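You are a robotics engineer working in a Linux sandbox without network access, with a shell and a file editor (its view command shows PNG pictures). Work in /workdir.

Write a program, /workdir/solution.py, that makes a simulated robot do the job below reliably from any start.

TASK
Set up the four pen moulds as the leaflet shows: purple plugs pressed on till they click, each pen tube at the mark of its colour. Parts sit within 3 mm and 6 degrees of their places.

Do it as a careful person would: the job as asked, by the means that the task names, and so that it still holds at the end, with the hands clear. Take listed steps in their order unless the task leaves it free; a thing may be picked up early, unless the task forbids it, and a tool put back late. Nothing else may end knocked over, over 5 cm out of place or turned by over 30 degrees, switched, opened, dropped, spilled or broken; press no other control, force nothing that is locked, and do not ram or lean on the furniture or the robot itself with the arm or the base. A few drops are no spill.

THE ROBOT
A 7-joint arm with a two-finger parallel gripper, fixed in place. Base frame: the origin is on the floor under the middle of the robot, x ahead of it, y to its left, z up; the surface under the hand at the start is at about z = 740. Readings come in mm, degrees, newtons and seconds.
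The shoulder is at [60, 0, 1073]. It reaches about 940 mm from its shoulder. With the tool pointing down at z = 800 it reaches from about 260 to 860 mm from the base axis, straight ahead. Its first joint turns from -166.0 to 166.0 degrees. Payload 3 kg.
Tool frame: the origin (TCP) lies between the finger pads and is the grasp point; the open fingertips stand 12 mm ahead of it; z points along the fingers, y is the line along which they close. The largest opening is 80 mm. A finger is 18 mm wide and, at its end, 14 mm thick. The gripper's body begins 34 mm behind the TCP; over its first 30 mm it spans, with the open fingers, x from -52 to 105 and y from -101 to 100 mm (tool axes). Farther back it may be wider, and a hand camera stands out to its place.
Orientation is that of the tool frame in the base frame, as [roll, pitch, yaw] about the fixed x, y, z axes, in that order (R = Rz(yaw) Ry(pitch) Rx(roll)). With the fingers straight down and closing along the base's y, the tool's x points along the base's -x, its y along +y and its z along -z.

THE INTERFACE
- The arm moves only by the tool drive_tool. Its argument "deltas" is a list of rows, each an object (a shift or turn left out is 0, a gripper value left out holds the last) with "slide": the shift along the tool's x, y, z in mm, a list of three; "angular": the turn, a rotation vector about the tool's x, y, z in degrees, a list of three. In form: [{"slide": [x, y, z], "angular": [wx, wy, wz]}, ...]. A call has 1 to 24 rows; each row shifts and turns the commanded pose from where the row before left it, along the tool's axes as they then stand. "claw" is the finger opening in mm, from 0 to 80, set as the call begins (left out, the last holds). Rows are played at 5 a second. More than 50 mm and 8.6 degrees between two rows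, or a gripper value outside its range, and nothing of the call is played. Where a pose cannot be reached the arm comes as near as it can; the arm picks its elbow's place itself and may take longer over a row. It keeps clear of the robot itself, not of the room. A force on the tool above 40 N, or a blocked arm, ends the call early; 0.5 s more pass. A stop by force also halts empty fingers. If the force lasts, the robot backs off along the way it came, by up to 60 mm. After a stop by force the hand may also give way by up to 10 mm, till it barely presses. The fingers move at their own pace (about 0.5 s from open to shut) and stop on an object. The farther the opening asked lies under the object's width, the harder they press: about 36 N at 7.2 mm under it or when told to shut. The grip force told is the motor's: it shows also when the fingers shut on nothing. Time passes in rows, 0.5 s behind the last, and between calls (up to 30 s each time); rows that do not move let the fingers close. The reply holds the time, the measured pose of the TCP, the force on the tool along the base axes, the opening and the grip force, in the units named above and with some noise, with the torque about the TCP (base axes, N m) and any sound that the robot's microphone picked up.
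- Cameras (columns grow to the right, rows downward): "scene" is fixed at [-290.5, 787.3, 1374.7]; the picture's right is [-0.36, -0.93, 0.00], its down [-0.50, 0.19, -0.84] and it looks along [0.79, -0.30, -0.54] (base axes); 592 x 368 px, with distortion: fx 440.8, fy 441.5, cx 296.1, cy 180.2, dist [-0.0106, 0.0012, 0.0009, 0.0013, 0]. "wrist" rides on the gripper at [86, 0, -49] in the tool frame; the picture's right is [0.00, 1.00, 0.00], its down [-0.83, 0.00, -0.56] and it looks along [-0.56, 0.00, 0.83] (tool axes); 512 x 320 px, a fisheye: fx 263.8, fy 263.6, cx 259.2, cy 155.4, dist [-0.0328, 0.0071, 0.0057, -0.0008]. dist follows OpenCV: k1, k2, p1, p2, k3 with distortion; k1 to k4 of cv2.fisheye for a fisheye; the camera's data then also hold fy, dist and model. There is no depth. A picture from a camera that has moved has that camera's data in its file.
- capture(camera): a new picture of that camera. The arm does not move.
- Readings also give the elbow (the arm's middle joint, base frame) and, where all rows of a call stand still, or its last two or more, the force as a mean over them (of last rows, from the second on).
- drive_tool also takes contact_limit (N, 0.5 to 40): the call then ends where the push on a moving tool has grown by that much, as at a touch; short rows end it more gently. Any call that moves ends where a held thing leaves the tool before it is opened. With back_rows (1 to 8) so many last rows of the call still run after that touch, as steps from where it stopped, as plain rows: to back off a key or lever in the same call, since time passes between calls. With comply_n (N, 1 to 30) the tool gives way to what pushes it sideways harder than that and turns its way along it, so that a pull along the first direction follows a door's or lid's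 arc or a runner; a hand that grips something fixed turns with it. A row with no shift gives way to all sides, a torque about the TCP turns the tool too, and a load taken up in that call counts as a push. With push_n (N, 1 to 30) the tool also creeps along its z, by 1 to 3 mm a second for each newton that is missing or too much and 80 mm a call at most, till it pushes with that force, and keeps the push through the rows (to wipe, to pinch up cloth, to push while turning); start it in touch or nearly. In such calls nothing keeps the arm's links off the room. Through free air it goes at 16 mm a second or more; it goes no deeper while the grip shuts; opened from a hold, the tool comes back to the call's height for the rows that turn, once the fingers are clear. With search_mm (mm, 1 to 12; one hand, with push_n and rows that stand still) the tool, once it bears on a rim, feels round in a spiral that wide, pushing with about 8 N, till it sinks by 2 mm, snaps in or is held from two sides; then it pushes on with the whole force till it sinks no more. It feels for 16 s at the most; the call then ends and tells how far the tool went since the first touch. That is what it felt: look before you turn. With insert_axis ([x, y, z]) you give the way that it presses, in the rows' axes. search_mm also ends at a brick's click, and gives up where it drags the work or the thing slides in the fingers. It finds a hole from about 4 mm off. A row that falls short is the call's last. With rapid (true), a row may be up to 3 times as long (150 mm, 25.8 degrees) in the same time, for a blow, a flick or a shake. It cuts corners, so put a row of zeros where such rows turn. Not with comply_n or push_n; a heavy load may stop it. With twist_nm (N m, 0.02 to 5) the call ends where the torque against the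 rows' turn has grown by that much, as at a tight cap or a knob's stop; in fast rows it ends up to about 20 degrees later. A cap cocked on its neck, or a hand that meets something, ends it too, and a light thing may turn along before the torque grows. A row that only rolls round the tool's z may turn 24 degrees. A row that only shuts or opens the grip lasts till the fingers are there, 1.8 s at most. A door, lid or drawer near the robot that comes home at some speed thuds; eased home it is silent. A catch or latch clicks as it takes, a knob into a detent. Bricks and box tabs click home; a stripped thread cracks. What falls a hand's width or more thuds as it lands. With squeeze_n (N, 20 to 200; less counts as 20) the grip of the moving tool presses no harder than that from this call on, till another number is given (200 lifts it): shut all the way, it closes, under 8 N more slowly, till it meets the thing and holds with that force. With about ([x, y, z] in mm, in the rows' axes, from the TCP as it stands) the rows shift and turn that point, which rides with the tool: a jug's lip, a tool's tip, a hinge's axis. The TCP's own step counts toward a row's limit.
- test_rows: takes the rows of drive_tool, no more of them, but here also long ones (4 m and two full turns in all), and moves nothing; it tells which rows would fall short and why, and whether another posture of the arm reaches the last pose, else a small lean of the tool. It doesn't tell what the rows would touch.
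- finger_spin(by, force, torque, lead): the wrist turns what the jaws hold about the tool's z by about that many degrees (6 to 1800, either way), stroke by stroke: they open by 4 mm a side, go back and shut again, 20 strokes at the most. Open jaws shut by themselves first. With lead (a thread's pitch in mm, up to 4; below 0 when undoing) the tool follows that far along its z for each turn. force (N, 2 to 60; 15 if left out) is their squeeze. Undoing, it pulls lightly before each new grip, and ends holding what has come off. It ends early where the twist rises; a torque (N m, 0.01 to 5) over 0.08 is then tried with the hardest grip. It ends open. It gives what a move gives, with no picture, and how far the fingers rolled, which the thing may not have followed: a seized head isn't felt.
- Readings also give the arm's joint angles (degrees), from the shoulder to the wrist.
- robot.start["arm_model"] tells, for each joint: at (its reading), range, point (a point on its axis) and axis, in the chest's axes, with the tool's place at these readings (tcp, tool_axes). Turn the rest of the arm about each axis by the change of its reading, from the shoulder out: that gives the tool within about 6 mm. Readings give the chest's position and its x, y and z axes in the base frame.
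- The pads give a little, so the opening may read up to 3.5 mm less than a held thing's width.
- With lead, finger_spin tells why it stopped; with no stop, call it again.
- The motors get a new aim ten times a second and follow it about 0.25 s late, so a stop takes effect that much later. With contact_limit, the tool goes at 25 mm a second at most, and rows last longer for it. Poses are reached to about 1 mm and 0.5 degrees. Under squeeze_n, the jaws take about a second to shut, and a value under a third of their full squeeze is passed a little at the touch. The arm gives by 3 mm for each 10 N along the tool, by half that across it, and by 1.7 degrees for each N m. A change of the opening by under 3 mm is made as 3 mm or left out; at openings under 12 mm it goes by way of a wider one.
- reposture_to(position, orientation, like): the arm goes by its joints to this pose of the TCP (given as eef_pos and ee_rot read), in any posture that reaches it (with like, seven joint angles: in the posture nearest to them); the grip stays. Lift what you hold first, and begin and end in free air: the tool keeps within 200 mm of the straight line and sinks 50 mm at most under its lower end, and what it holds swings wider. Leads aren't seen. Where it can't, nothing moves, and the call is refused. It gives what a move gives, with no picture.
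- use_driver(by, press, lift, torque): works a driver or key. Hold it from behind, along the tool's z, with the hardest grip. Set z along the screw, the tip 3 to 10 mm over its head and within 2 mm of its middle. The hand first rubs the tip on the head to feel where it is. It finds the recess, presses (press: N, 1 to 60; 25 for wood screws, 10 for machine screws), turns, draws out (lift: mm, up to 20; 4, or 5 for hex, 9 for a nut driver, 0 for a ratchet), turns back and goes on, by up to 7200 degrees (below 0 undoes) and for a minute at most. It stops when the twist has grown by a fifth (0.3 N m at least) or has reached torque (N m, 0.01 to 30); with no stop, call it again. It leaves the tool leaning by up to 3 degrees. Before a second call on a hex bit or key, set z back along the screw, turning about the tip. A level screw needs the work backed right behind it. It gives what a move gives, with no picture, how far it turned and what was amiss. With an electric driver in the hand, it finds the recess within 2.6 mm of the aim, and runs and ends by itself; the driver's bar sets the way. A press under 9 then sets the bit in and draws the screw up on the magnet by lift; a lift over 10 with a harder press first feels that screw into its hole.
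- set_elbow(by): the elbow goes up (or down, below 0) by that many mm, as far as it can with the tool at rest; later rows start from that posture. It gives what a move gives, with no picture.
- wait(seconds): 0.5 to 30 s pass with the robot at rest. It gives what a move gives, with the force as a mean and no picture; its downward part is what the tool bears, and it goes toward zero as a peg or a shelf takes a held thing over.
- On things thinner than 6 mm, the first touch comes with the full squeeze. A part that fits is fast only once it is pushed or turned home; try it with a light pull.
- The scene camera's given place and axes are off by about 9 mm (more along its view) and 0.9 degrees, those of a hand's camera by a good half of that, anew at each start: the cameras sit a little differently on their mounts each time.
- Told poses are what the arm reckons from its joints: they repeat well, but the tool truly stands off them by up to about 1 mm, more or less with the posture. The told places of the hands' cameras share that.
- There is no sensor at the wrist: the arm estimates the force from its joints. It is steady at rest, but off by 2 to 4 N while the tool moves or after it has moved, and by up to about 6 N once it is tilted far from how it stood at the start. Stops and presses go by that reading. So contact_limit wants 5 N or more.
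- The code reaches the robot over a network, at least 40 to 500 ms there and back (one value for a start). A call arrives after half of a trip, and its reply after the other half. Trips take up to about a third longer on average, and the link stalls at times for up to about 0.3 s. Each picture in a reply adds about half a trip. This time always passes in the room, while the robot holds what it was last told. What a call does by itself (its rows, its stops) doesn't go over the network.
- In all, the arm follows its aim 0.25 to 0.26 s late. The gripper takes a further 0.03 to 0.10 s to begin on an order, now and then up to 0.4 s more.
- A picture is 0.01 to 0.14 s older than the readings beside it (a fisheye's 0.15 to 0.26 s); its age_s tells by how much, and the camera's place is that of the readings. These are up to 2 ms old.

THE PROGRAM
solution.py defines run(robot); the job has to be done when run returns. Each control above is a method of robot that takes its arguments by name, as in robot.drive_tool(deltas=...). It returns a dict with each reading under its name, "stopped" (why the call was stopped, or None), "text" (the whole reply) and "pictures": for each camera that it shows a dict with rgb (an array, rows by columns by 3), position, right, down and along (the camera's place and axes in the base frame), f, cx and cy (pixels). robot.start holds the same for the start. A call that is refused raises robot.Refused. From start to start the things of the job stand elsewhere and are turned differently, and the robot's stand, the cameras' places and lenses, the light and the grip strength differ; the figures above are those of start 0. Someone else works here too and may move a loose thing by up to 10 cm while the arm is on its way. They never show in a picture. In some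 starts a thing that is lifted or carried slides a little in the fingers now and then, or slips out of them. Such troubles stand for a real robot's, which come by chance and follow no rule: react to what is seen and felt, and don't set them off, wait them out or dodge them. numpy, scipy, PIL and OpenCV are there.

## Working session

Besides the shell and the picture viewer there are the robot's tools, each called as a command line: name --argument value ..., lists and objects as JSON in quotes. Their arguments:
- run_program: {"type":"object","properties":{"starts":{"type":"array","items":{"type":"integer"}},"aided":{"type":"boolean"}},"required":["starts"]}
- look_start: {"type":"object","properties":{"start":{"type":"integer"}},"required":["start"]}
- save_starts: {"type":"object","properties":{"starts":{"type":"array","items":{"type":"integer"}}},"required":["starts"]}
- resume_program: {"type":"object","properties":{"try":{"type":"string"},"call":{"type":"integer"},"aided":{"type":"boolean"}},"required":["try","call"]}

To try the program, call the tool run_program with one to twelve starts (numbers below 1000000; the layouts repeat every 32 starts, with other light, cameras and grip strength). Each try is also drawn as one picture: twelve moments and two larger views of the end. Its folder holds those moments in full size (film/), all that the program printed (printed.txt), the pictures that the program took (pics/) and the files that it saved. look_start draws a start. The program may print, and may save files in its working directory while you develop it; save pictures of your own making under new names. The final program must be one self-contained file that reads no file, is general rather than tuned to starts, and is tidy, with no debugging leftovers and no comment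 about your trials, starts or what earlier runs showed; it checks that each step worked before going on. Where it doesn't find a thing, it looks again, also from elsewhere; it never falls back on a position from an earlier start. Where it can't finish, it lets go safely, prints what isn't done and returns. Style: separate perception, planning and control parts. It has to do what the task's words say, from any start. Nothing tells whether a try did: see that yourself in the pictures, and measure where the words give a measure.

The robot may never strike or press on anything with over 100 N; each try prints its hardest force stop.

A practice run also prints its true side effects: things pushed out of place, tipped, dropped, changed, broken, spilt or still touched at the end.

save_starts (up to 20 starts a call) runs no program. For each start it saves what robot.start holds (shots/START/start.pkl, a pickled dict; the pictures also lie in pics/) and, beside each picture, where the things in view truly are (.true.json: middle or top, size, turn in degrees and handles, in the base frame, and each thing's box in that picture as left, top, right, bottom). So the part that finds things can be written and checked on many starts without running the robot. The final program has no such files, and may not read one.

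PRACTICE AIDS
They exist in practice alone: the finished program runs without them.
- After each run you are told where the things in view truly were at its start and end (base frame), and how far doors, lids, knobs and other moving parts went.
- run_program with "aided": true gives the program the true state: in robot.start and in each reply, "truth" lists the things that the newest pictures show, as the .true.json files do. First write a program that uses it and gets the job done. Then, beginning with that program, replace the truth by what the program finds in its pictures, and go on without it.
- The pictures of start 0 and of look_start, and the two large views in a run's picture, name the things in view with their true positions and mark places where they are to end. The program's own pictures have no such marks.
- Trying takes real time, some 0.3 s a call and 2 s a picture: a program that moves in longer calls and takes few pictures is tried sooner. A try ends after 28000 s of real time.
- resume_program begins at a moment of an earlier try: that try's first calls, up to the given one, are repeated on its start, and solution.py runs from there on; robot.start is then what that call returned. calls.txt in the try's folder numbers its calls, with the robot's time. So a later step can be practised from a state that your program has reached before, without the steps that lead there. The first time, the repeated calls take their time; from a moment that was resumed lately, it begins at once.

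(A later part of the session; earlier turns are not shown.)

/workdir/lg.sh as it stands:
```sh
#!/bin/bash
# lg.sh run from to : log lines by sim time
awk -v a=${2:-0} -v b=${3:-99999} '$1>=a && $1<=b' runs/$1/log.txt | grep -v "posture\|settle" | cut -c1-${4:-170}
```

View /workdir/v/a.png

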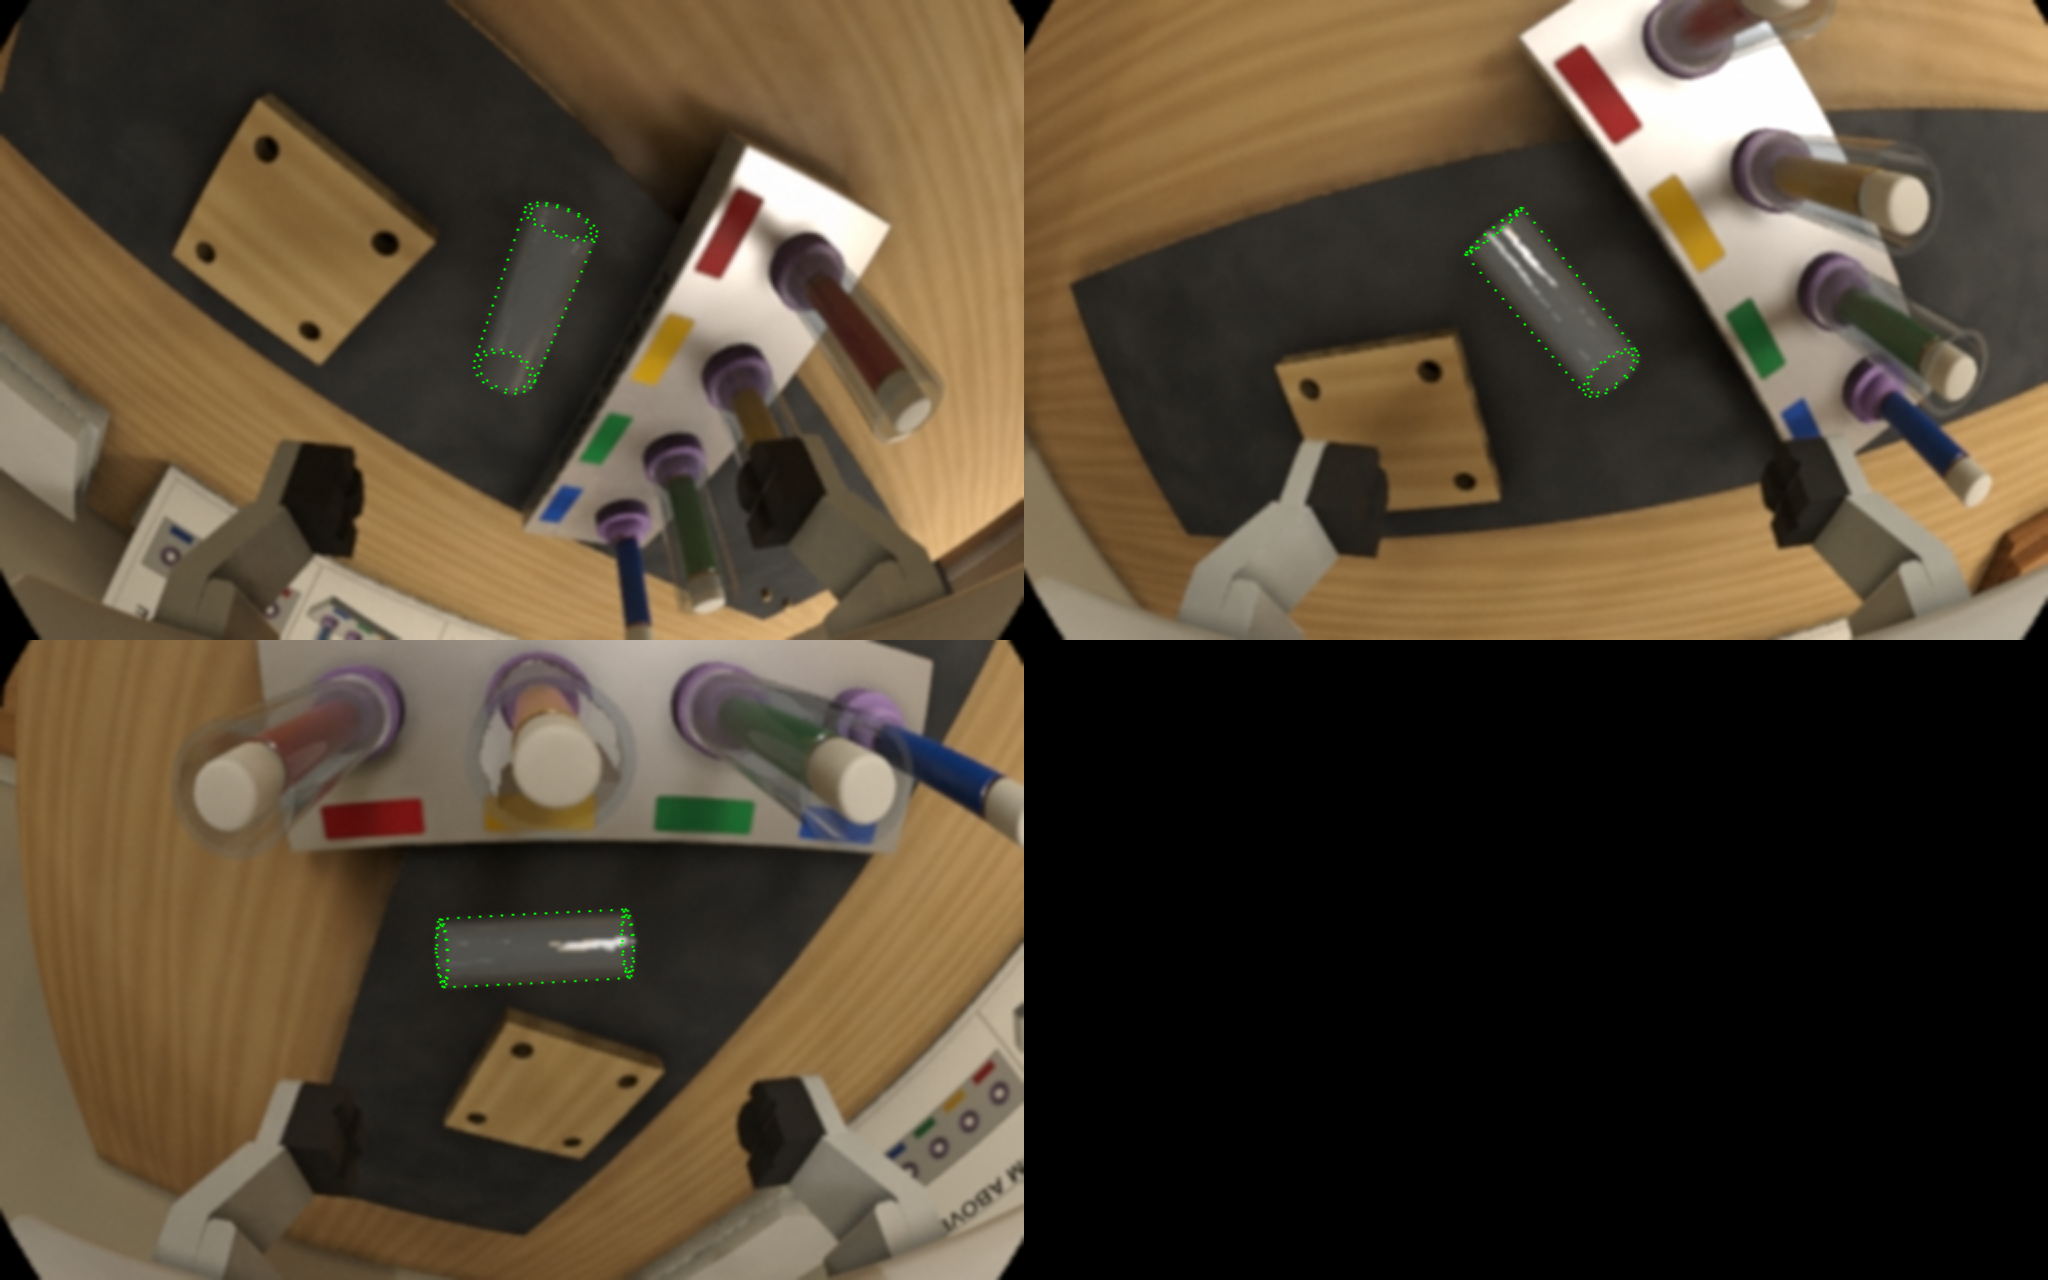

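```bash
cd /workdir && for f in runs/01[3-8]_*/log.txt; do grep -B4 -A7 "left the tool" $f | grep -v "posture\|settle" | cut -c1-150 | sed "s|^|${f:5:11} |"; done 2>/dev/null | head -150
```

```text
016_start30   395 c204    feel [ 0.5  0.3 -0.1] F [-1.1  2.3  0. ] ang 0.2
016_start30   397 c205    gap 14.7
016_start30   402 c208    held v48 [ 0.5  0.1 -0.2] turn [-0.1 -1.4 -0. ] 0.75 gap 14.7 tube true [-0.8  0.3  0. ] tilt 0/0  
016_start30   405 c209    stopped: stopped in row 7: the held thing left the tool; the commanded pose is now the measured one [0.6, 1.3, -0.6] 0.0
016_start30   405 c209     heard: thud [0.6, 1.3, -0.6]
016_start30   405 c209 TROUBLE the part has slipped out of the fingers
016_start30   420 c218    again v51 yellow tube 0.34 [  79.9 -105.    -0. ] tilt 0 err [-12.4   4.3   0.2] tilt 0
016_start30   420 c218 TASK red tube tilt 0 at [ 19. 333.] r701 -> 0 slant 0 lean 0/4 cost 0.0+0.0+0.0 open 25
016_start30   433 c224    again v53 red tube 0.86 [ 0.1  0.1 -0.3] tilt 0 err [-0.4  0.   0.2] tilt 0
016_start30   439 c226    feel [-0.3 -0.  -0.8] F [ 0.6  1.9 -0.5] ang 0.3
016_start30 --
016_start30   718 c369    again v90 stopper 0.61 [ 0.9 -0.4 -0. ] tilt 0 err [ 0.3 -1.4  0.6] tilt 0
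016_start30   725 c372    feel [-0.2  0.   0.2] F [-0.3  0.8  1.2] ang 0.3
016_start30   727 c373    gap 13.1
016_start30   730 c374    stopped: stopped in row 9: the held thing left the tool; the commanded pose is now the measured one [1.4, 1.3, 0.4] 0.0
016_start30   730 c374     heard: thud [1.4, 1.3, 0.4]
016_start30   730 c374 TROUBLE the part has slipped out of the fingers
016_start30   745 c383    again v93 stopper 1.04 [-24.2  -5.7 -16.8] tilt 91 err [ 0.1 -1.1  0.8] tilt 91
016_start30   745 c383 TASK stopper tilt 0 at [ 64. -65.] r748 -> 1 slant 0 lean 0/4 cost 0.1+0.0+-0.0 open 25
016_start30   760 c389    again v95 stopper 0.87 [-0.5  0.2  0. ] tilt 0 err [-0.9 -1.4  0.6] tilt 0
018_start11   806 c497    again v107 sleeve 0.73 [-1.   1.5  0.1] tilt 90 err [ 0.1  1.1 -0.2] tilt 90
018_start11   811 c499    feel [-0.4 -0.6 -0.2] F [-0.8 -1.1  0.7] ang 0.3
018_start11   812 c500    gap 28.3
018_start11   815 c501    stopped: stopped in row 9: the held thing left the tool; the commanded pose is now the measured one [-1.9, -0.3, -0.2] 0.0
018_start11   815 c501     heard: thud [-1.9, -0.3, -0.2]
018_start11   815 c501 TROUBLE the part has slipped out of the fingers
018_start11   826 c510    again v110 sleeve 0.75 [ 9.9 15.1 -0.4] tilt 90 err [-0.   0.2 -0.6] tilt 90
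018_start11   826 c510 TASK sleeve tilt 89 at [-140.  -46.] r535 -> 2 slant -75 lean 15/75 cost 0.0+0.1+1.1 open 39
018_start11   845 c517    again v112 sleeve 0.44 [-0.   0.7 -1.1] tilt 94 err [-0.1  1.  -1.7] tilt 90
018_start11   851 c520    feel [ 0.1  0.  -0.3] F [-2.  -0.6  0.1] ang 0.3
018_start3/   380 c249    again v53 green tube 1.08 [ 0.2  0.6 -0.3] tilt 0 err [-1.3  0.4  0.2] tilt 0
018_start3/   385 c251    feel [-0.3  0.1 -0.3] F [-0.8  0.4  0.8] ang 0.3
018_start3/   387 c252    gap 14.8
018_start3/   389 c253    stopped: stopped in row 9: the held thing left the tool; the commanded pose is now the measured one [0.2, 0.6, -1.0] 0.0
018_start3/   389 c253 TROUBLE the part has slipped out of the fingers
018_start3/   400 c262    again v56 green tube 1.08 [ 3.  -4.9  0.3] tilt 0 err [-1.2  0.5  0.5] tilt 0
018_start3/   400 c262 TASK green tube tilt 0 at [ 73. 285.] r750 -> 2 slant 0 lean 0/4 cost 0.0+0.0+-0.0 open 25
018_start3/   410 c268    again v58 green tube 1.08 [-0.2  0.5 -0.2] tilt 0 err [-1.5  1.   0.2] tilt 0
018_start3/   415 c270    feel [-0.   0.4 -0.5] F [0.1 0.5 0.6] ang 0.2
018_start3/   417 c271    gap 15.0
018_start3/ --
018_start3/   585 c377    again v81 stopper 1.26 [0.1 0.4 0.1] tilt 0 err [-1.   0.4  0.9] tilt 0
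018_start3/   590 c380    feel [-0.2  0.7  0. ] F [0.7 1.7 1.1] ang 0.3
018_start3/   592 c381    gap 13.2
018_start3/   595 c383    stopped: stopped in row 3: the held thing left the tool; the commanded pose is now the measured one [0.7, 1.1, -0.9] 0.0
018_start3/   595 c383     heard: thud [0.7, 1.1, -0.9]
018_start3/   595 c383 TROUBLE the part has slipped out of the fingers
018_start3/   606 c392    again v84 stopper 0.98 [-14.5  45.1  -0.4] tilt 0 err [-0.6  0.4  0.5] tilt 0
018_start3/   606 c392 TASK stopper tilt 0 at [  -1. -353.] r839 -> 2 slant 0 lean 0/4 cost 0.1+0.3+-0.0 open 25
018_start3/   625 c399    again v86 stopper 1.02 [1.3 0.5 0.3] tilt 0 err [0.7 1.  0.7] tilt 0
018_start3/   629 c401    feel [-0.2 -0.5  0.3] F [-0.2  1.   0.4] ang 0.2
018_start3/ --
018_start3/   714 c447    again v98 sleeve 1.50 [0.4 1.  0.1] tilt 0 err [-0.6  1.6  0.2] tilt 0
018_start3/   719 c449    feel [-0.4  0.7  0.3] F [ 0.   1.6 -0.3] ang 0.3
018_start3/   720 c450    gap 29.0
018_start3/   725 c452    stopped: stopped in row 7: the held thing left the tool; the commanded pose is now the measured one [0.0, 1.5, -0.3] 0.0
018_start3/   725 c452     heard: thud [0.0, 1.5, -0.3]
018_start3/   725 c452 TROUBLE the part has slipped out of the fingers
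018_start3/   735 c461    again v101 sleeve 0.24 [ -68.4 -107.6  -25. ] tilt 90 err [  6.   27.  -24.8] tilt 0
018_start3/   779 c494    base v112 [-0.7 -0.1  0.1 -0.5 -0.1  0.1] 0.83 1144
018_start3/   779 c494 STOCK v112 st0.96 sl1.00 sl0.91 sl0.72 sl0.63
018_start3/   779 c494 TASK stopper tilt 0 at [  56. -360.] r889 -> 3 slant 15 lean 15/10 cost 0.2+0.6+0.0 open 25
018_start3/   803 c501    again v114 stopper 1.06 [1.  1.1 0.2] tilt 0 err [0.4 1.5 0.9] tilt 0
018_start7/   175 c89    again v24 plug 0.99 [-0.  -0.3 -0.2] tilt 0 err [-0.4  0.4  0.2] tilt 0
018_start7/   181 c91    feel [ 0.1 -0.   0.5] F [ 0.7 -0.5  2.9] ang 0.2
018_start7/   183 c92    gap 22.4
018_start7/   185 c93    stopped: stopped in row 8: the held thing left the tool; the commanded pose is now the measured one [0.7, 1.9, -0.1] 0.0
018_start7/   185 c93 TROUBLE the part has slipped out of the fingers
018_start7/   200 c103    again v27 plug 0.87 [-0.7  0.6 -0.1] tilt 0 err [-0.1  1.   0. ] tilt 0
018_start7/   200 c103 TASK plug tilt 0 at [ 33. 238.] r685 -> 1 slant 0 lean 0/0 cost 0.0+0.0+0.1 open 32
018_start7/   215 c109    again v29 plug 0.97 [ 0.  -0.2  0. ] tilt 0 err [-0.   0.8  0.1] tilt 0
018_start7/   221 c111    feel [-0.5  0.4  0.5] F [ 0.4 -1.3  2.5] ang 0.3
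018_start7/   223 c112    gap 22.4
018_start7/ --
018_start7/   995 c511    again v115 sleeve 1.52 [-0.5  0.   0.2] tilt 0 err [-0.1  0.8  0.3] tilt 0
018_start7/  1001 c513    feel [ 0.4  0.1 -0.9] F [0.5 1.3 1. ] ang 0.1
018_start7/  1003 c514    gap 28.7
018_start7/  1008 c516    stopped: stopped in row 7: the held thing left the tool; the commanded pose is now the measured one [-1.2, -0.4, 0.5] 0.0
018_start7/  1008 c516     heard: thud [-1.2, -0.4, 0.5]
018_start7/  1008 c516 TROUBLE the part has slipped out of the fingers
018_start7/  1023 c524    elbow 32 [ -3.  20. -31. 122.  15.  41.  45.]
018_start7/  1024 c526    again v118 sleeve 0.06 [ 22.8 125.9  -0.1] tilt 0 err [-60.3 105.7   0.2] tilt 0
```

```bash
cd /workdir && ./lg.sh 018_start7 120 575 170
```

```text
  121 c61    again v19 plug 1.05 [ 0.2 -0.4  0.3] tilt 0 err [-0.3  0.4  0.4] tilt 0
  128 c63    feel [0.  0.6 0.4] F [-0.7 -0.2  2.2] ang 0.2
  130 c64    gap 22.4
  136 c68    held v20 0.0 gap 22.4 plug
  136 c68    base v20 [-0.3 -0.2  0.   0.   0.   0. ] 0.97 79
  143 c71    held v21 0.0 gap 22.4 plug
  143 c71    base v21 [-0.  -0.   0.   0.   0.  -0.1] 0.72 66
  145 c72    feel [-0.1 -0.3  0.1] F [-3.   0.7  0.8] ang 0.1
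  148 c74    feel [-0.4 -0.2  1.6] F [-2.5  0.7  2. ] ang 0.1
  154 c78     heard: snap [-8.1, 1.3, 19.9]
  154 c78    push went 1.4 side [0.4 0.3] F [-5.1  0.6 19. ]
  161 c83    height v22 plug 0 -0.6 1
  161 c83 TASK plug tilt 0 at [ 34. 238.] r685 -> 1 slant 0 lean 0/0 cost 0.0+0.0+0.1 open 32
  175 c89    again v24 plug 0.99 [-0.  -0.3 -0.2] tilt 0 err [-0.4  0.4  0.2] tilt 0
  181 c91    feel [ 0.1 -0.   0.5] F [ 0.7 -0.5  2.9] ang 0.2
  183 c92    gap 22.4
  185 c93    stopped: stopped in row 8: the held thing left the tool; the commanded pose is now the measured one [0.7, 1.9, -0.1] 0.0
  185 c93 TROUBLE the part has slipped out of the fingers
  200 c103    again v27 plug 0.87 [-0.7  0.6 -0.1] tilt 0 err [-0.1  1.   0. ] tilt 0
  200 c103 TASK plug tilt 0 at [ 33. 238.] r685 -> 1 slant 0 lean 0/0 cost 0.0+0.0+0.1 open 32
  215 c109    again v29 plug 0.97 [ 0.  -0.2  0. ] tilt 0 err [-0.   0.8  0.1] tilt 0
  221 c111    feel [-0.5  0.4  0.5] F [ 0.4 -1.3  2.5] ang 0.3
  223 c112    gap 22.4
  232 c116    held v30 0.0 gap 22.4 plug true [ 0.2 -0.1 -0.5] tilt 1/0 
  232 c116    base v30 [0.3 0.1 0.  0.  0.  0.1] 0.94 102
  239 c119    held v31 0.0 gap 22.4 plug true [-0.5 -0.4  0.5] tilt 1/0 
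  239 c119    base v31 [ 0.3  0.1  0.   0.   0.  -0. ] 0.89 87
  241 c120    feel [0.2 0.5 0.4] F [ 1.7 -1.2  1. ] ang 0.2
  244 c122    feel [0.1 0.1 1.5] F [ 0.5 -1.1  2.6] ang 0.2
  251 c127     heard: snap [-4.6, -1.9, 24.1]
  251 c127    push went 1.7 side [-0.4 -0.1] F [-6.1 -0.7 22.8]
  258 c132    height v32 plug 1 -1.0 1
  258 c132 TASK plug tilt 33 at [-114.  145.] r515 -> None slant 29 lean 12/22 cost 0.1+0.3+0.2 open 44
  274 c141    again v35 plug 0.79 [ 0.9 -0.7 -1.7] tilt 33 err [-0.4  1.2 -1.2] tilt 33
  288 c150    again v38 plug 0.79 [ 0.6 -0.3 -1.1] tilt 33 err [-0.5  0.4 -0.5] tilt 33
  288 c150 TASK plug tilt 33 at [-113.  145.] r515 -> None slant 29 lean 13/22 cost 0.1+0.6+0.2 open 44
  306 c156    again v40 plug 0.75 [2.3 4.1 1.5] tilt 30 err [1.9 5.3 0.3] tilt 33
  306 c156 TASK plug tilt 30 at [-111.  149.] r519 -> 2 slant 0 lean 30/0 cost 0.0+0.6+0.1 open 32
  324 c163    again v42 plug 0.60 [-1.3 -7.8 -1. ] tilt 33 err [ 0.6 -2.5 -0.7] tilt 33
  324 c163 TASK plug tilt 32 at [-112.  141.] r515 -> None slant 29 lean 12/22 cost 0.1+0.6+0.2 open 44
  345 c171    again v44 plug 0.85 [-0.9  3.6 -0.3] tilt 33 err [-0.3  1.1 -0.9] tilt 33
  345 c171 TASK plug tilt 32 at [-113.  145.] r515 -> None slant 22 lean 15/14 cost 0.1+0.9+0.1 open 44
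  362 c178    again v46 plug 0.81 [-0. -0.  0.] tilt 33 err [-0.3  1.1 -0.9] tilt 33
  372 c181    feel [ 0.2 -0.6  0.4] F [-0.2  2.2  1.5] ang 0.1
  374 c182    gap 20.8
  388 c186    feel [ 0.9 -0.4  1.5] F [0.2 0.2 1.7] ang 0.1
  407 c198    again v49 plug 0.86 [ 2.2 -4.4 -5.6] tilt 0 err [-0.5  0.5 -0.1] tilt 0
  407 c198 TASK plug tilt 0 at [  3. 115.] r620 -> 2 slant 0 lean 0/0 cost 0.0+0.0+0.1 open 32
  420 c204    again v51 plug 1.01 [-0.3 -0.1  0.3] tilt 0 err [-0.8  0.4  0.2] tilt 0
  426 c206    feel [-0.2  0.5  0.9] F [0.9 0.2 0.7] ang 0.3
  427 c207    gap 22.4
  434 c211    held v52 0.0 gap 22.4 plug true [-0.6 -0.1 -0.5] tilt 1/0 
  434 c211    base v52 [0.2 0.  0.  0.  0.  0. ] 0.96 103
  441 c214    held v53 0.0 gap 22.4 plug true [-0.3 -0.9 -0.9] tilt 1/0 
  441 c214    base v53 [-0.1  0.1  0.   0.   0.   0. ] 0.91 64
  443 c215    feel [0.1 1.  1.3] F [0.8 0.6 3. ] ang 0.3
  448 c218    feel [-0.3  0.2  0.9] F [0.6 0.2 1.7] ang 0.2
  455 c223     heard: snap [-5.8, -1.2, 23.0]
  455 c223    push went 1.4 side [ 0.  -0.2] F [-5.9 -1.8 20.1]
  461 c228    height v54 plug 2 -0.8 1
  461 c228 TASK plug tilt 32 at [-114.  211.] r538 -> None slant -22 lean 15/14 cost 0.1+1.0+0.1 open 40
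  481 c235    again v56 plug 0.00 [-1.1 -1.6 -0.9] tilt 36 err [ 11.3 -60.3   4.7] tilt 0
  481 c235 TROUBLE the plug is not where it was
  502 c245    again v59 plug 0.99 [-13.1  59.2  -5.7] tilt 0 err [-0.6  0.6 -0.1] tilt 0
  502 c245 TASK plug tilt 0 at [-127.  270.] r553 -> 3 slant 0 lean 0/0 cost 0.0+0.0+0.1 open 32
  515 c251    again v61 plug 1.05 [-0.3 -0.1  0.3] tilt 0 err [-0.9  0.6  0.1] tilt 0
  521 c253    feel [-0.1  0.3 -0. ] F [ 0.2 -0.5  2.5] ang 0.2
  522 c254    gap 22.4
  530 c258    held v62 0.0 gap 22.4 plug true [0.1 0.  0.2] tilt 1/0 
  530 c258    base v62 [-0.1  0.   0.   0.   0.   0. ] 0.97 75
  536 c261    held v63 0.0 gap 22.4 plug true [-0.5 -0.8 -0.3] tilt 1/0 
  536 c261    base v63 [ 0.4 -0.2  0.   0.   0.  -0. ] 0.91 63
  538 c262    feel [ 0.3  1.4 -0.2] F [0.3 1.2 1.6] ang 0.2
  543 c265    feel [ 0.1 -0.2  6.1] F [0.5 1.2 1.8] ang 0.2
  554 c273     heard: snap [-4.6, 1.2, 21.7]
  554 c273    push went 6.4 side [-0.4  0.1] F [-4.8 -0.5 20.8]
  560 c278    height v64 plug 3 -1.0 1
```

```bash
cd /workdir && cat src/a_geometry.py src/d1_fit.py src/d4_seat.py src/e_kin.py; cat ed.py; ./lg.sh 018_start11 90 330 150 | grep -v "feel\|base v\|held"
```

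```text
"""Assemble four pen moulds: plugs, tubes, stoppers and sleeves, in the leaflet's order.

Lengths are in mm, in the robot's base frame. The file has five parts: geometry, perception, planning,
control and the job itself.
"""
import contextlib
import functools
import itertools
from dataclasses import dataclass, field

import cv2
import numpy as np
from scipy import ndimage, optimize
from scipy.spatial.transform import Rotation

# ======================================================================================================
# Geometry
# ======================================================================================================

UP = np.array([0.0, 0.0, 1.0])


def unit(v):
    v = np.asarray(v, float)
    return v / (np.linalg.norm(v, axis=-1, keepdims=True) + 1e-12)


def turn(rotvec_deg):
    return Rotation.from_rotvec(np.radians(rotvec_deg)).as_matrix()


def rotvec_of(matrix):
    return np.degrees(Rotation.from_matrix(matrix).as_rotvec())


def angle_between(a, b):
    return float(np.degrees(np.arccos(np.clip(unit(a) @ unit(b), -1, 1))))


def frame_along(axis):
    """A rotation whose z is `axis`: the shortest turn from upright."""
    x, y, z = unit(axis)
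    if z < -0.9999:
        return np.diag([1.0, -1.0, -1.0])
    k = 1 / (1 + z)
    return np.array([[1 - k * x * x, -k * x * y, x], [-k * x * y, 1 - k * y * y, y], [-x, -y, z]])


def hand_axes(heading, lean=0.0):
    """Tool axes with the fingers down, the camera looking toward `heading`, the fingers leaning that way."""
    return turn([0, 0, heading]) @ turn([0, -lean, 0]) @ np.diag([-1.0, 1.0, -1.0])


@dataclass
class Pose:
    p: np.ndarray
    R: np.ndarray

    def to_world(self, local):
        return np.asarray(local) @ self.R.T + self.p

    def to_local(self, world):
        return (np.asarray(world) - self.p) @ self.R

    def shifted(self, delta):
        return Pose(self.p + delta, self.R)

    def nudged(self, x):
        """Shifted by x[:3] and turned by x[3:6] (degrees), both in its own axes."""
        return Pose(self.p + self.R @ x[:3], self.R @ turn(x[3:6]))

    def toward(self, other, share):
        return Pose(self.p + share * (other.p - self.p), self.R @ turn(share * rotvec_of(self.R.T @ other.R)))

    def laid_on(self, other):
        """Moved to the other's place, and turned the shortest way till its z lies along the other's."""
        return Pose(other.p, self.R @ frame_along(other.axis @ self.R))

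    def apart(self, other):
        """The distance and the angle to another pose."""
        return np.linalg.norm(other.p - self.p), np.linalg.norm(rotvec_of(self.R.T @ other.R))

    def near(self, other, distance, angle):
        return bool((np.array(self.apart(other)) < (distance, angle)).all())

    def inverse(self):
        return Pose(-self.p @ self.R, self.R.T)

    def __matmul__(self, other):
        return Pose(self.to_world(other.p), self.R @ other.R)

    @property
    def axis(self):
        return self.R[:, 2]

    @property
    def heading(self):
        return float(np.degrees(np.arctan2(self.R[1, 0], self.R[0, 0])))


def box_corners(low, high):
    return np.array(list(itertools.product(*zip(low, high))), float)


# ======================================================================================================
# Perception: exact poses
# ======================================================================================================

def fit_part(shape, pose, views, sigmas=(3, 3, 3, 5, 5), reaches=(4, 3, 2, 1.5)):
    """Refine a part's pose on the pictures' edges. `sigmas` are in its own axes: shifts, then tilts."""
    def contour(x, view, full):
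        return shape.contour(pose.nudged(np.r_[x, 0]), view.camera.p, full)

    fit = fit_edges(contour, views, sigmas, reaches, contrast=0.015 if shape.clear else 0.03,
                    smooth=5 if shape.clear else 0)
    return pose.nudged(np.r_[fit.x, 0]), fit


def fit_base(base, views, sigmas=(4, 4, 2, 2, 2, 3), reaches=(6, 4, 3, 2, 2), calibrate=False):
    """Refine the base's pose on its marks and rim; with `calibrate`, the camera's mount along with it."""
    def contour(x, view, full):
        pose = base.nudged(x[:6])
        return pose.to_world(BASE_EDGES[0]), BASE_EDGES[1] @ pose.R.T, np.ones(len(BASE_EDGES[0]), bool)

    def camera_of(x, view):
        return view.told.nudged(view.calibration.mount + x[6:]) if calibrate else view.camera

    fit = fit_edges(contour, views, list(sigmas) + [5, 5, 8, 1, 1, 1] * calibrate, reaches, camera_of)
    return base.nudged(fit.x[:6]), fit


def fit_held(shape, held, view, squash):
    """Refine where a part sits in the hand; `held` is its pose in the tool's frame, `squash` the share of its
    width that the fingers leave it."""
    eye = view.tool.to_local(view.camera.p)

    def contour(x, view, full):
        points, tangents, seen = shape.contour(held.nudged(np.r_[x[:3], 0, x[3], 0]), eye, full, 1.2)
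        scale = (1, squash + x[4] / 10, 1)
        return view.tool.to_world(points * scale), (tangents * scale) @ view.tool.R.T, seen

    fit = fit_edges(contour, [view], (1.5, 0.3, 3, 3, 0.6), (8, 5, 3, 2), contrast=0.015 if shape.clear else 0.03,
                    smooth=5 if shape.clear else 0)
    return held.nudged(np.r_[fit.x[:3], 0, fit.x[3], 0]), fit


def slide_in_hand(shape, held, view, squash):
    """How far a held part has slid toward its foot; None if it has swung round or is not to be seen."""
    pose, fit = fit_held(shape, held, view, squash)
    support = fit.support + (0.08 if shape.clear else 0.04)
    for slide in np.arange(3, 31, 3) if support < 0.85 else ():
        other, fit = fit_held(shape, held.shifted(-slide * held.axis), view, squash)
        if slide < 0.7 * shape.half + 6 and fit.count > 20 and fit.support > support:
            pose, support = other, fit.support
    ends = np.outer((-shape.half, shape.half), UP)
    sight = unit(held.to_world(ends) - view.tool.to_local(view.camera.p))

    def as_seen(shifts):
        """One picture tells little about depth."""
        return (shifts - 0.8 * sight * (shifts * sight).sum(1, keepdims=True))[:, ::2].ravel()

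    moved, per_mm = as_seen(pose.to_world(ends) - held.to_world(ends)), as_seen(np.tile(-held.axis, (2, 1)))
    slide = moved @ per_mm / (per_mm @ per_mm + 0.1)
    if support < (0.45 if shape.clear else 0.55) or np.linalg.norm(moved - slide * per_mm) > 2.5:
        return None
    return slide if abs(slide) > 2.5 else 0.0


# ======================================================================================================
# Perception: the moulds
# ======================================================================================================

BASE_SUPPORT = 0.45
SEATED = 2.0        # how far above its seat a part may be seen


def showing(scene, kind, station):
    """The shape and pose of what shows of a mounted part."""
    seat = scene.seat(kind, station)
    if kind != "stopper":
        return SHAPES[kind], seat
    return STOPPER_HEAD, seat.shifted((SHAPES[kind].half - STOPPER_HEAD.half) * seat.axis)


def follow_base(scene, view):
    """Correct the base's place on the board by one picture. False if the picture does not show it there."""
    base, fit = fit_base(scene.base, [view], (1, 1, 0, 0, 0, 0.3), (5, 3, 2))
    if fit.count >= 30 and fit.support > BASE_SUPPORT:
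        scene.move_base(base)
    return fit.count < 30 or fit.support > 0.3


def paint_share(views, shape, pose, layer):
    """How much of a part's middle shows in one of the paints."""
    points = pose.to_world(shape.probes * (0.7, 0.7, 1))
    values = np.concatenate([view.sample(paints(view), view.project(points))[view.sees(points), layer]
                             for view in views])
    return values.mean() if len(values) else 0.0


def height_over_seat(scene, views, part):
    """How far above its seat a mounted part stands; None if the pictures do not show it."""
    shape, seat = showing(scene, part.kind, part.station)
    least, found = (0.52 if shape.clear else 0.65) + 0.1 * (len(views) == 1), []
    for height in (0, 4, 8):
        pose, fit = fit_part(shape, seat.shifted(height * seat.axis), views, (0.8, 0.8, 1, 1.2, 1.2), (3, 2, 1.5))
        score = fit.support
        if shape.clear:
            score += rim_score(scene, views, pose)
        elif part.kind != "stopper":
            score += 0.5 * paint_share(views, shape, pose, part.layer)
        if fit.count > 30 and score > least and (pose.p - seat.p) @ seat.axis > -2.5:
            found.append((score - 0.01 * height, (pose.p - seat.p) @ seat.axis))
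    return max(found)[1] if found else None


# ======================================================================================================
# Planning: the arm's kinematics
# ======================================================================================================

class Kinematics:
    """Forward and inverse kinematics for many poses at once, from the robot's own arm model."""

    ELBOW_STRAIGHT = 30.0

    def __init__(self, start):
        model = start["arm_model"]
        chest = Pose(np.array(start["chest position"], float), np.array(start["chest axes"], float).T)
        self.at = np.array(model["at"], float)
        self.points = chest.to_world(model["point"])
        self.axes = unit(np.array(model["axis"]) @ chest.R.T)
        self.tool = Pose(chest.to_world(model["tcp"]),
                         Rotation.from_euler("xyz", start["ee_rot"], degrees=True).as_matrix())
        self.low, self.high = (np.array(model["range"], float) + (5, -5)).T
        self.low[3] = max(self.low[3], self.ELBOW_STRAIGHT)

    def forward(self, q):
        """TCP positions and axes, and each joint's point and axis, for rows of joint angles."""
        q = np.atleast_2d(q)
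        R, t = np.tile(np.eye(3), (len(q), 1, 1)), np.zeros((len(q), 3))
        points, axes = [], []
        for i in range(7):
            points.append(R @ self.points[i] + t)
            axes.append(R @ self.axes[i])
            R = R @ turn((q[:, i] - self.at[i])[:, None] * self.axes[i])
            t = points[-1] - R @ self.points[i]
        return R @ self.tool.p + t, R @ self.tool.R, np.stack(points, 1), np.stack(axes, 1)

    def solve(self, poses, seed=None):
        """Joint angles for each pose, with the elbow kept up, and whether they reach it."""
        p, R = np.array([pose.p for pose in poses]), np.array([pose.R for pose in poses])
        q = self._seed(p, R) if seed is None else np.array(np.broadcast_to(seed, (len(p), 7)))
        for step in range(40):
            tcp, axes, pivots, spins = self.forward(q)
            error = np.hstack([(p - tcp) / 300, np.radians(rotvec_of(R @ axes.transpose(0, 2, 1)))])
            J = np.concatenate([np.cross(spins, tcp[:, None] - pivots) / 300, spins], 2).transpose(0, 2, 1)
            room = np.minimum(q - self.low, self.high - q)
            ease = np.clip(room / 15, 0.05, 1)
            inverse = ease[:, :, None] * J.transpose(0, 2, 1) @ np.linalg.inv(
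                (J * ease[:, None]) @ J.transpose(0, 2, 1) + 2e-3 * np.eye(6))
            wish = np.radians(np.clip(1 - room / 25, 0, 1) * np.sign((self.low + self.high) / 2 - q) * 4)
            wish[:, 2] -= 0.15 * np.radians(q[:, 2])
            wish *= step < 28
            move = np.degrees(wish + (inverse @ (error - (J @ wish[..., None])[..., 0])[..., None])[..., 0])
            q = np.clip(q + move / np.maximum(np.abs(move).max(1, keepdims=True) / 20, 1), self.low, self.high)
        return q, np.linalg.norm(error, axis=1) < 0.004

    def strain(self, q):
        """A cost for joints that are near the ends of their ranges."""
        return 0.5 * (np.clip(1 - np.minimum(q - self.low, self.high - q) / 20, 0, 1) ** 2).sum(1)

    def _seed(self, p, R):
        bearing = np.degrees(np.arctan2(p[:, 1], p[:, 0]))
        upright = np.array([frame_along(-r[:, 2]).T @ r[:, 0] for r in R])
        heading = np.degrees(np.arctan2(-upright[:, 1], -upright[:, 0]))
        centre = (self.low[6] + self.high[6]) / 2
        q = np.tile([0.0, 25, 0, 110, 0, 45, 0], (len(p), 1))
        q[:, 0] = bearing
        q[:, 6] = np.clip((bearing - heading - centre + 180) % 360 - 180 + centre, self.low[6], self.high[6])
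        return q
def sub(f,a,b,n=1):
    f='/workdir/src/'+f if not f.startswith('/') else f
    s=open(f).read(); assert s.count(a)>=1,(f,a); assert n==0 or s.count(a)==n,(f,a,s.count(a)); open(f,'w').write(s.replace(a,b))
def block(f,a,b,new):
    f='/workdir/src/'+f; s=open(f).read(); i=s.index(a); j=s.index(b,i) if b else len(s); open(f,'w').write(s[:i]+new+s[j:])
  107 c64    again v20 plug 1.03 [-0.5  0.3  0.1] tilt 0 err [-1.1  0.4  0.2] tilt 0
  114 c67    gap 22.7
  143 c87     heard: snap [-4.8, -6.3, 24.4]
  143 c87    push went 6.7 side [ 0.4 -0.4] F [-4.3 -6.7 24.4]
  149 c92    height v23 plug 0 -0.5 1
  149 c92 TASK plug tilt 0 at [-12. 247.] r687 -> 1 slant 0 lean 0/1 cost 0.0+0.0+0.1 open 32
  159 c98    again v25 plug 0.98 [-0.4  0.7 -0.1] tilt 0 err [-1.1  0.3  0.1] tilt 0
  166 c101    gap 22.7
  192 c120     heard: snap [-2.5, -5.6, 22.3]
  192 c120    push went 5.2 side [ 0.4 -0.1] F [-2.3 -5.9 21.6]
  198 c125    height v28 plug 1 -0.4 1
  198 c125 TASK plug tilt 0 at [ 41. 200.] r726 -> 2 slant 0 lean 0/1 cost 0.0+0.0+0.1 open 32
  210 c131    again v30 plug 0.28 [-0.2  0.7 -0.1] tilt 0 err [ 33.  -54.8   0.1] tilt 0
  210 c131 TROUBLE the plug is not where it was
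  224 c141    again v33 plug 0.92 [-86.9  17.5  -0.4] tilt 0 err [-53.7 -38.   -0.2] tilt 0
  224 c141 TASK plug tilt 0 at [ -9. 274.] r699 -> 2 slant 0 lean 0/1 cost 0.0+0.0+0.1 open 32
  237 c147    again v35 plug 1.10 [0.1 0.1 0.3] tilt 0 err [-53.6 -37.9   0.1] tilt 0
  245 c150    gap 22.6
  268 c165     heard: snap [-4.4, -4.9, 22.4]
  268 c165    push went 1.1 side [0.1 0. ] F [-3.7 -5.1 22.3]
  273 c170    height v38 plug 2 -0.4 1
  273 c170 TASK plug tilt 0 at [ 56. 263.] r757 -> 3 slant 0 lean 0/1 cost 0.0+0.0+0.1 open 32
  283 c176    again v40 plug 1.05 [-0.4  0.2 -0.1] tilt 0 err [-0.9  0.1  0.1] tilt 0
  291 c180    gap 22.7
  320 c200     heard: snap [-3.6, -5.7, 17.3]
  320 c200    push went 9.4 side [-1.4 -1.2] F [-3.2 -5.6 18. ]
  326 c205    height v43 plug 3 -0.6 1
```

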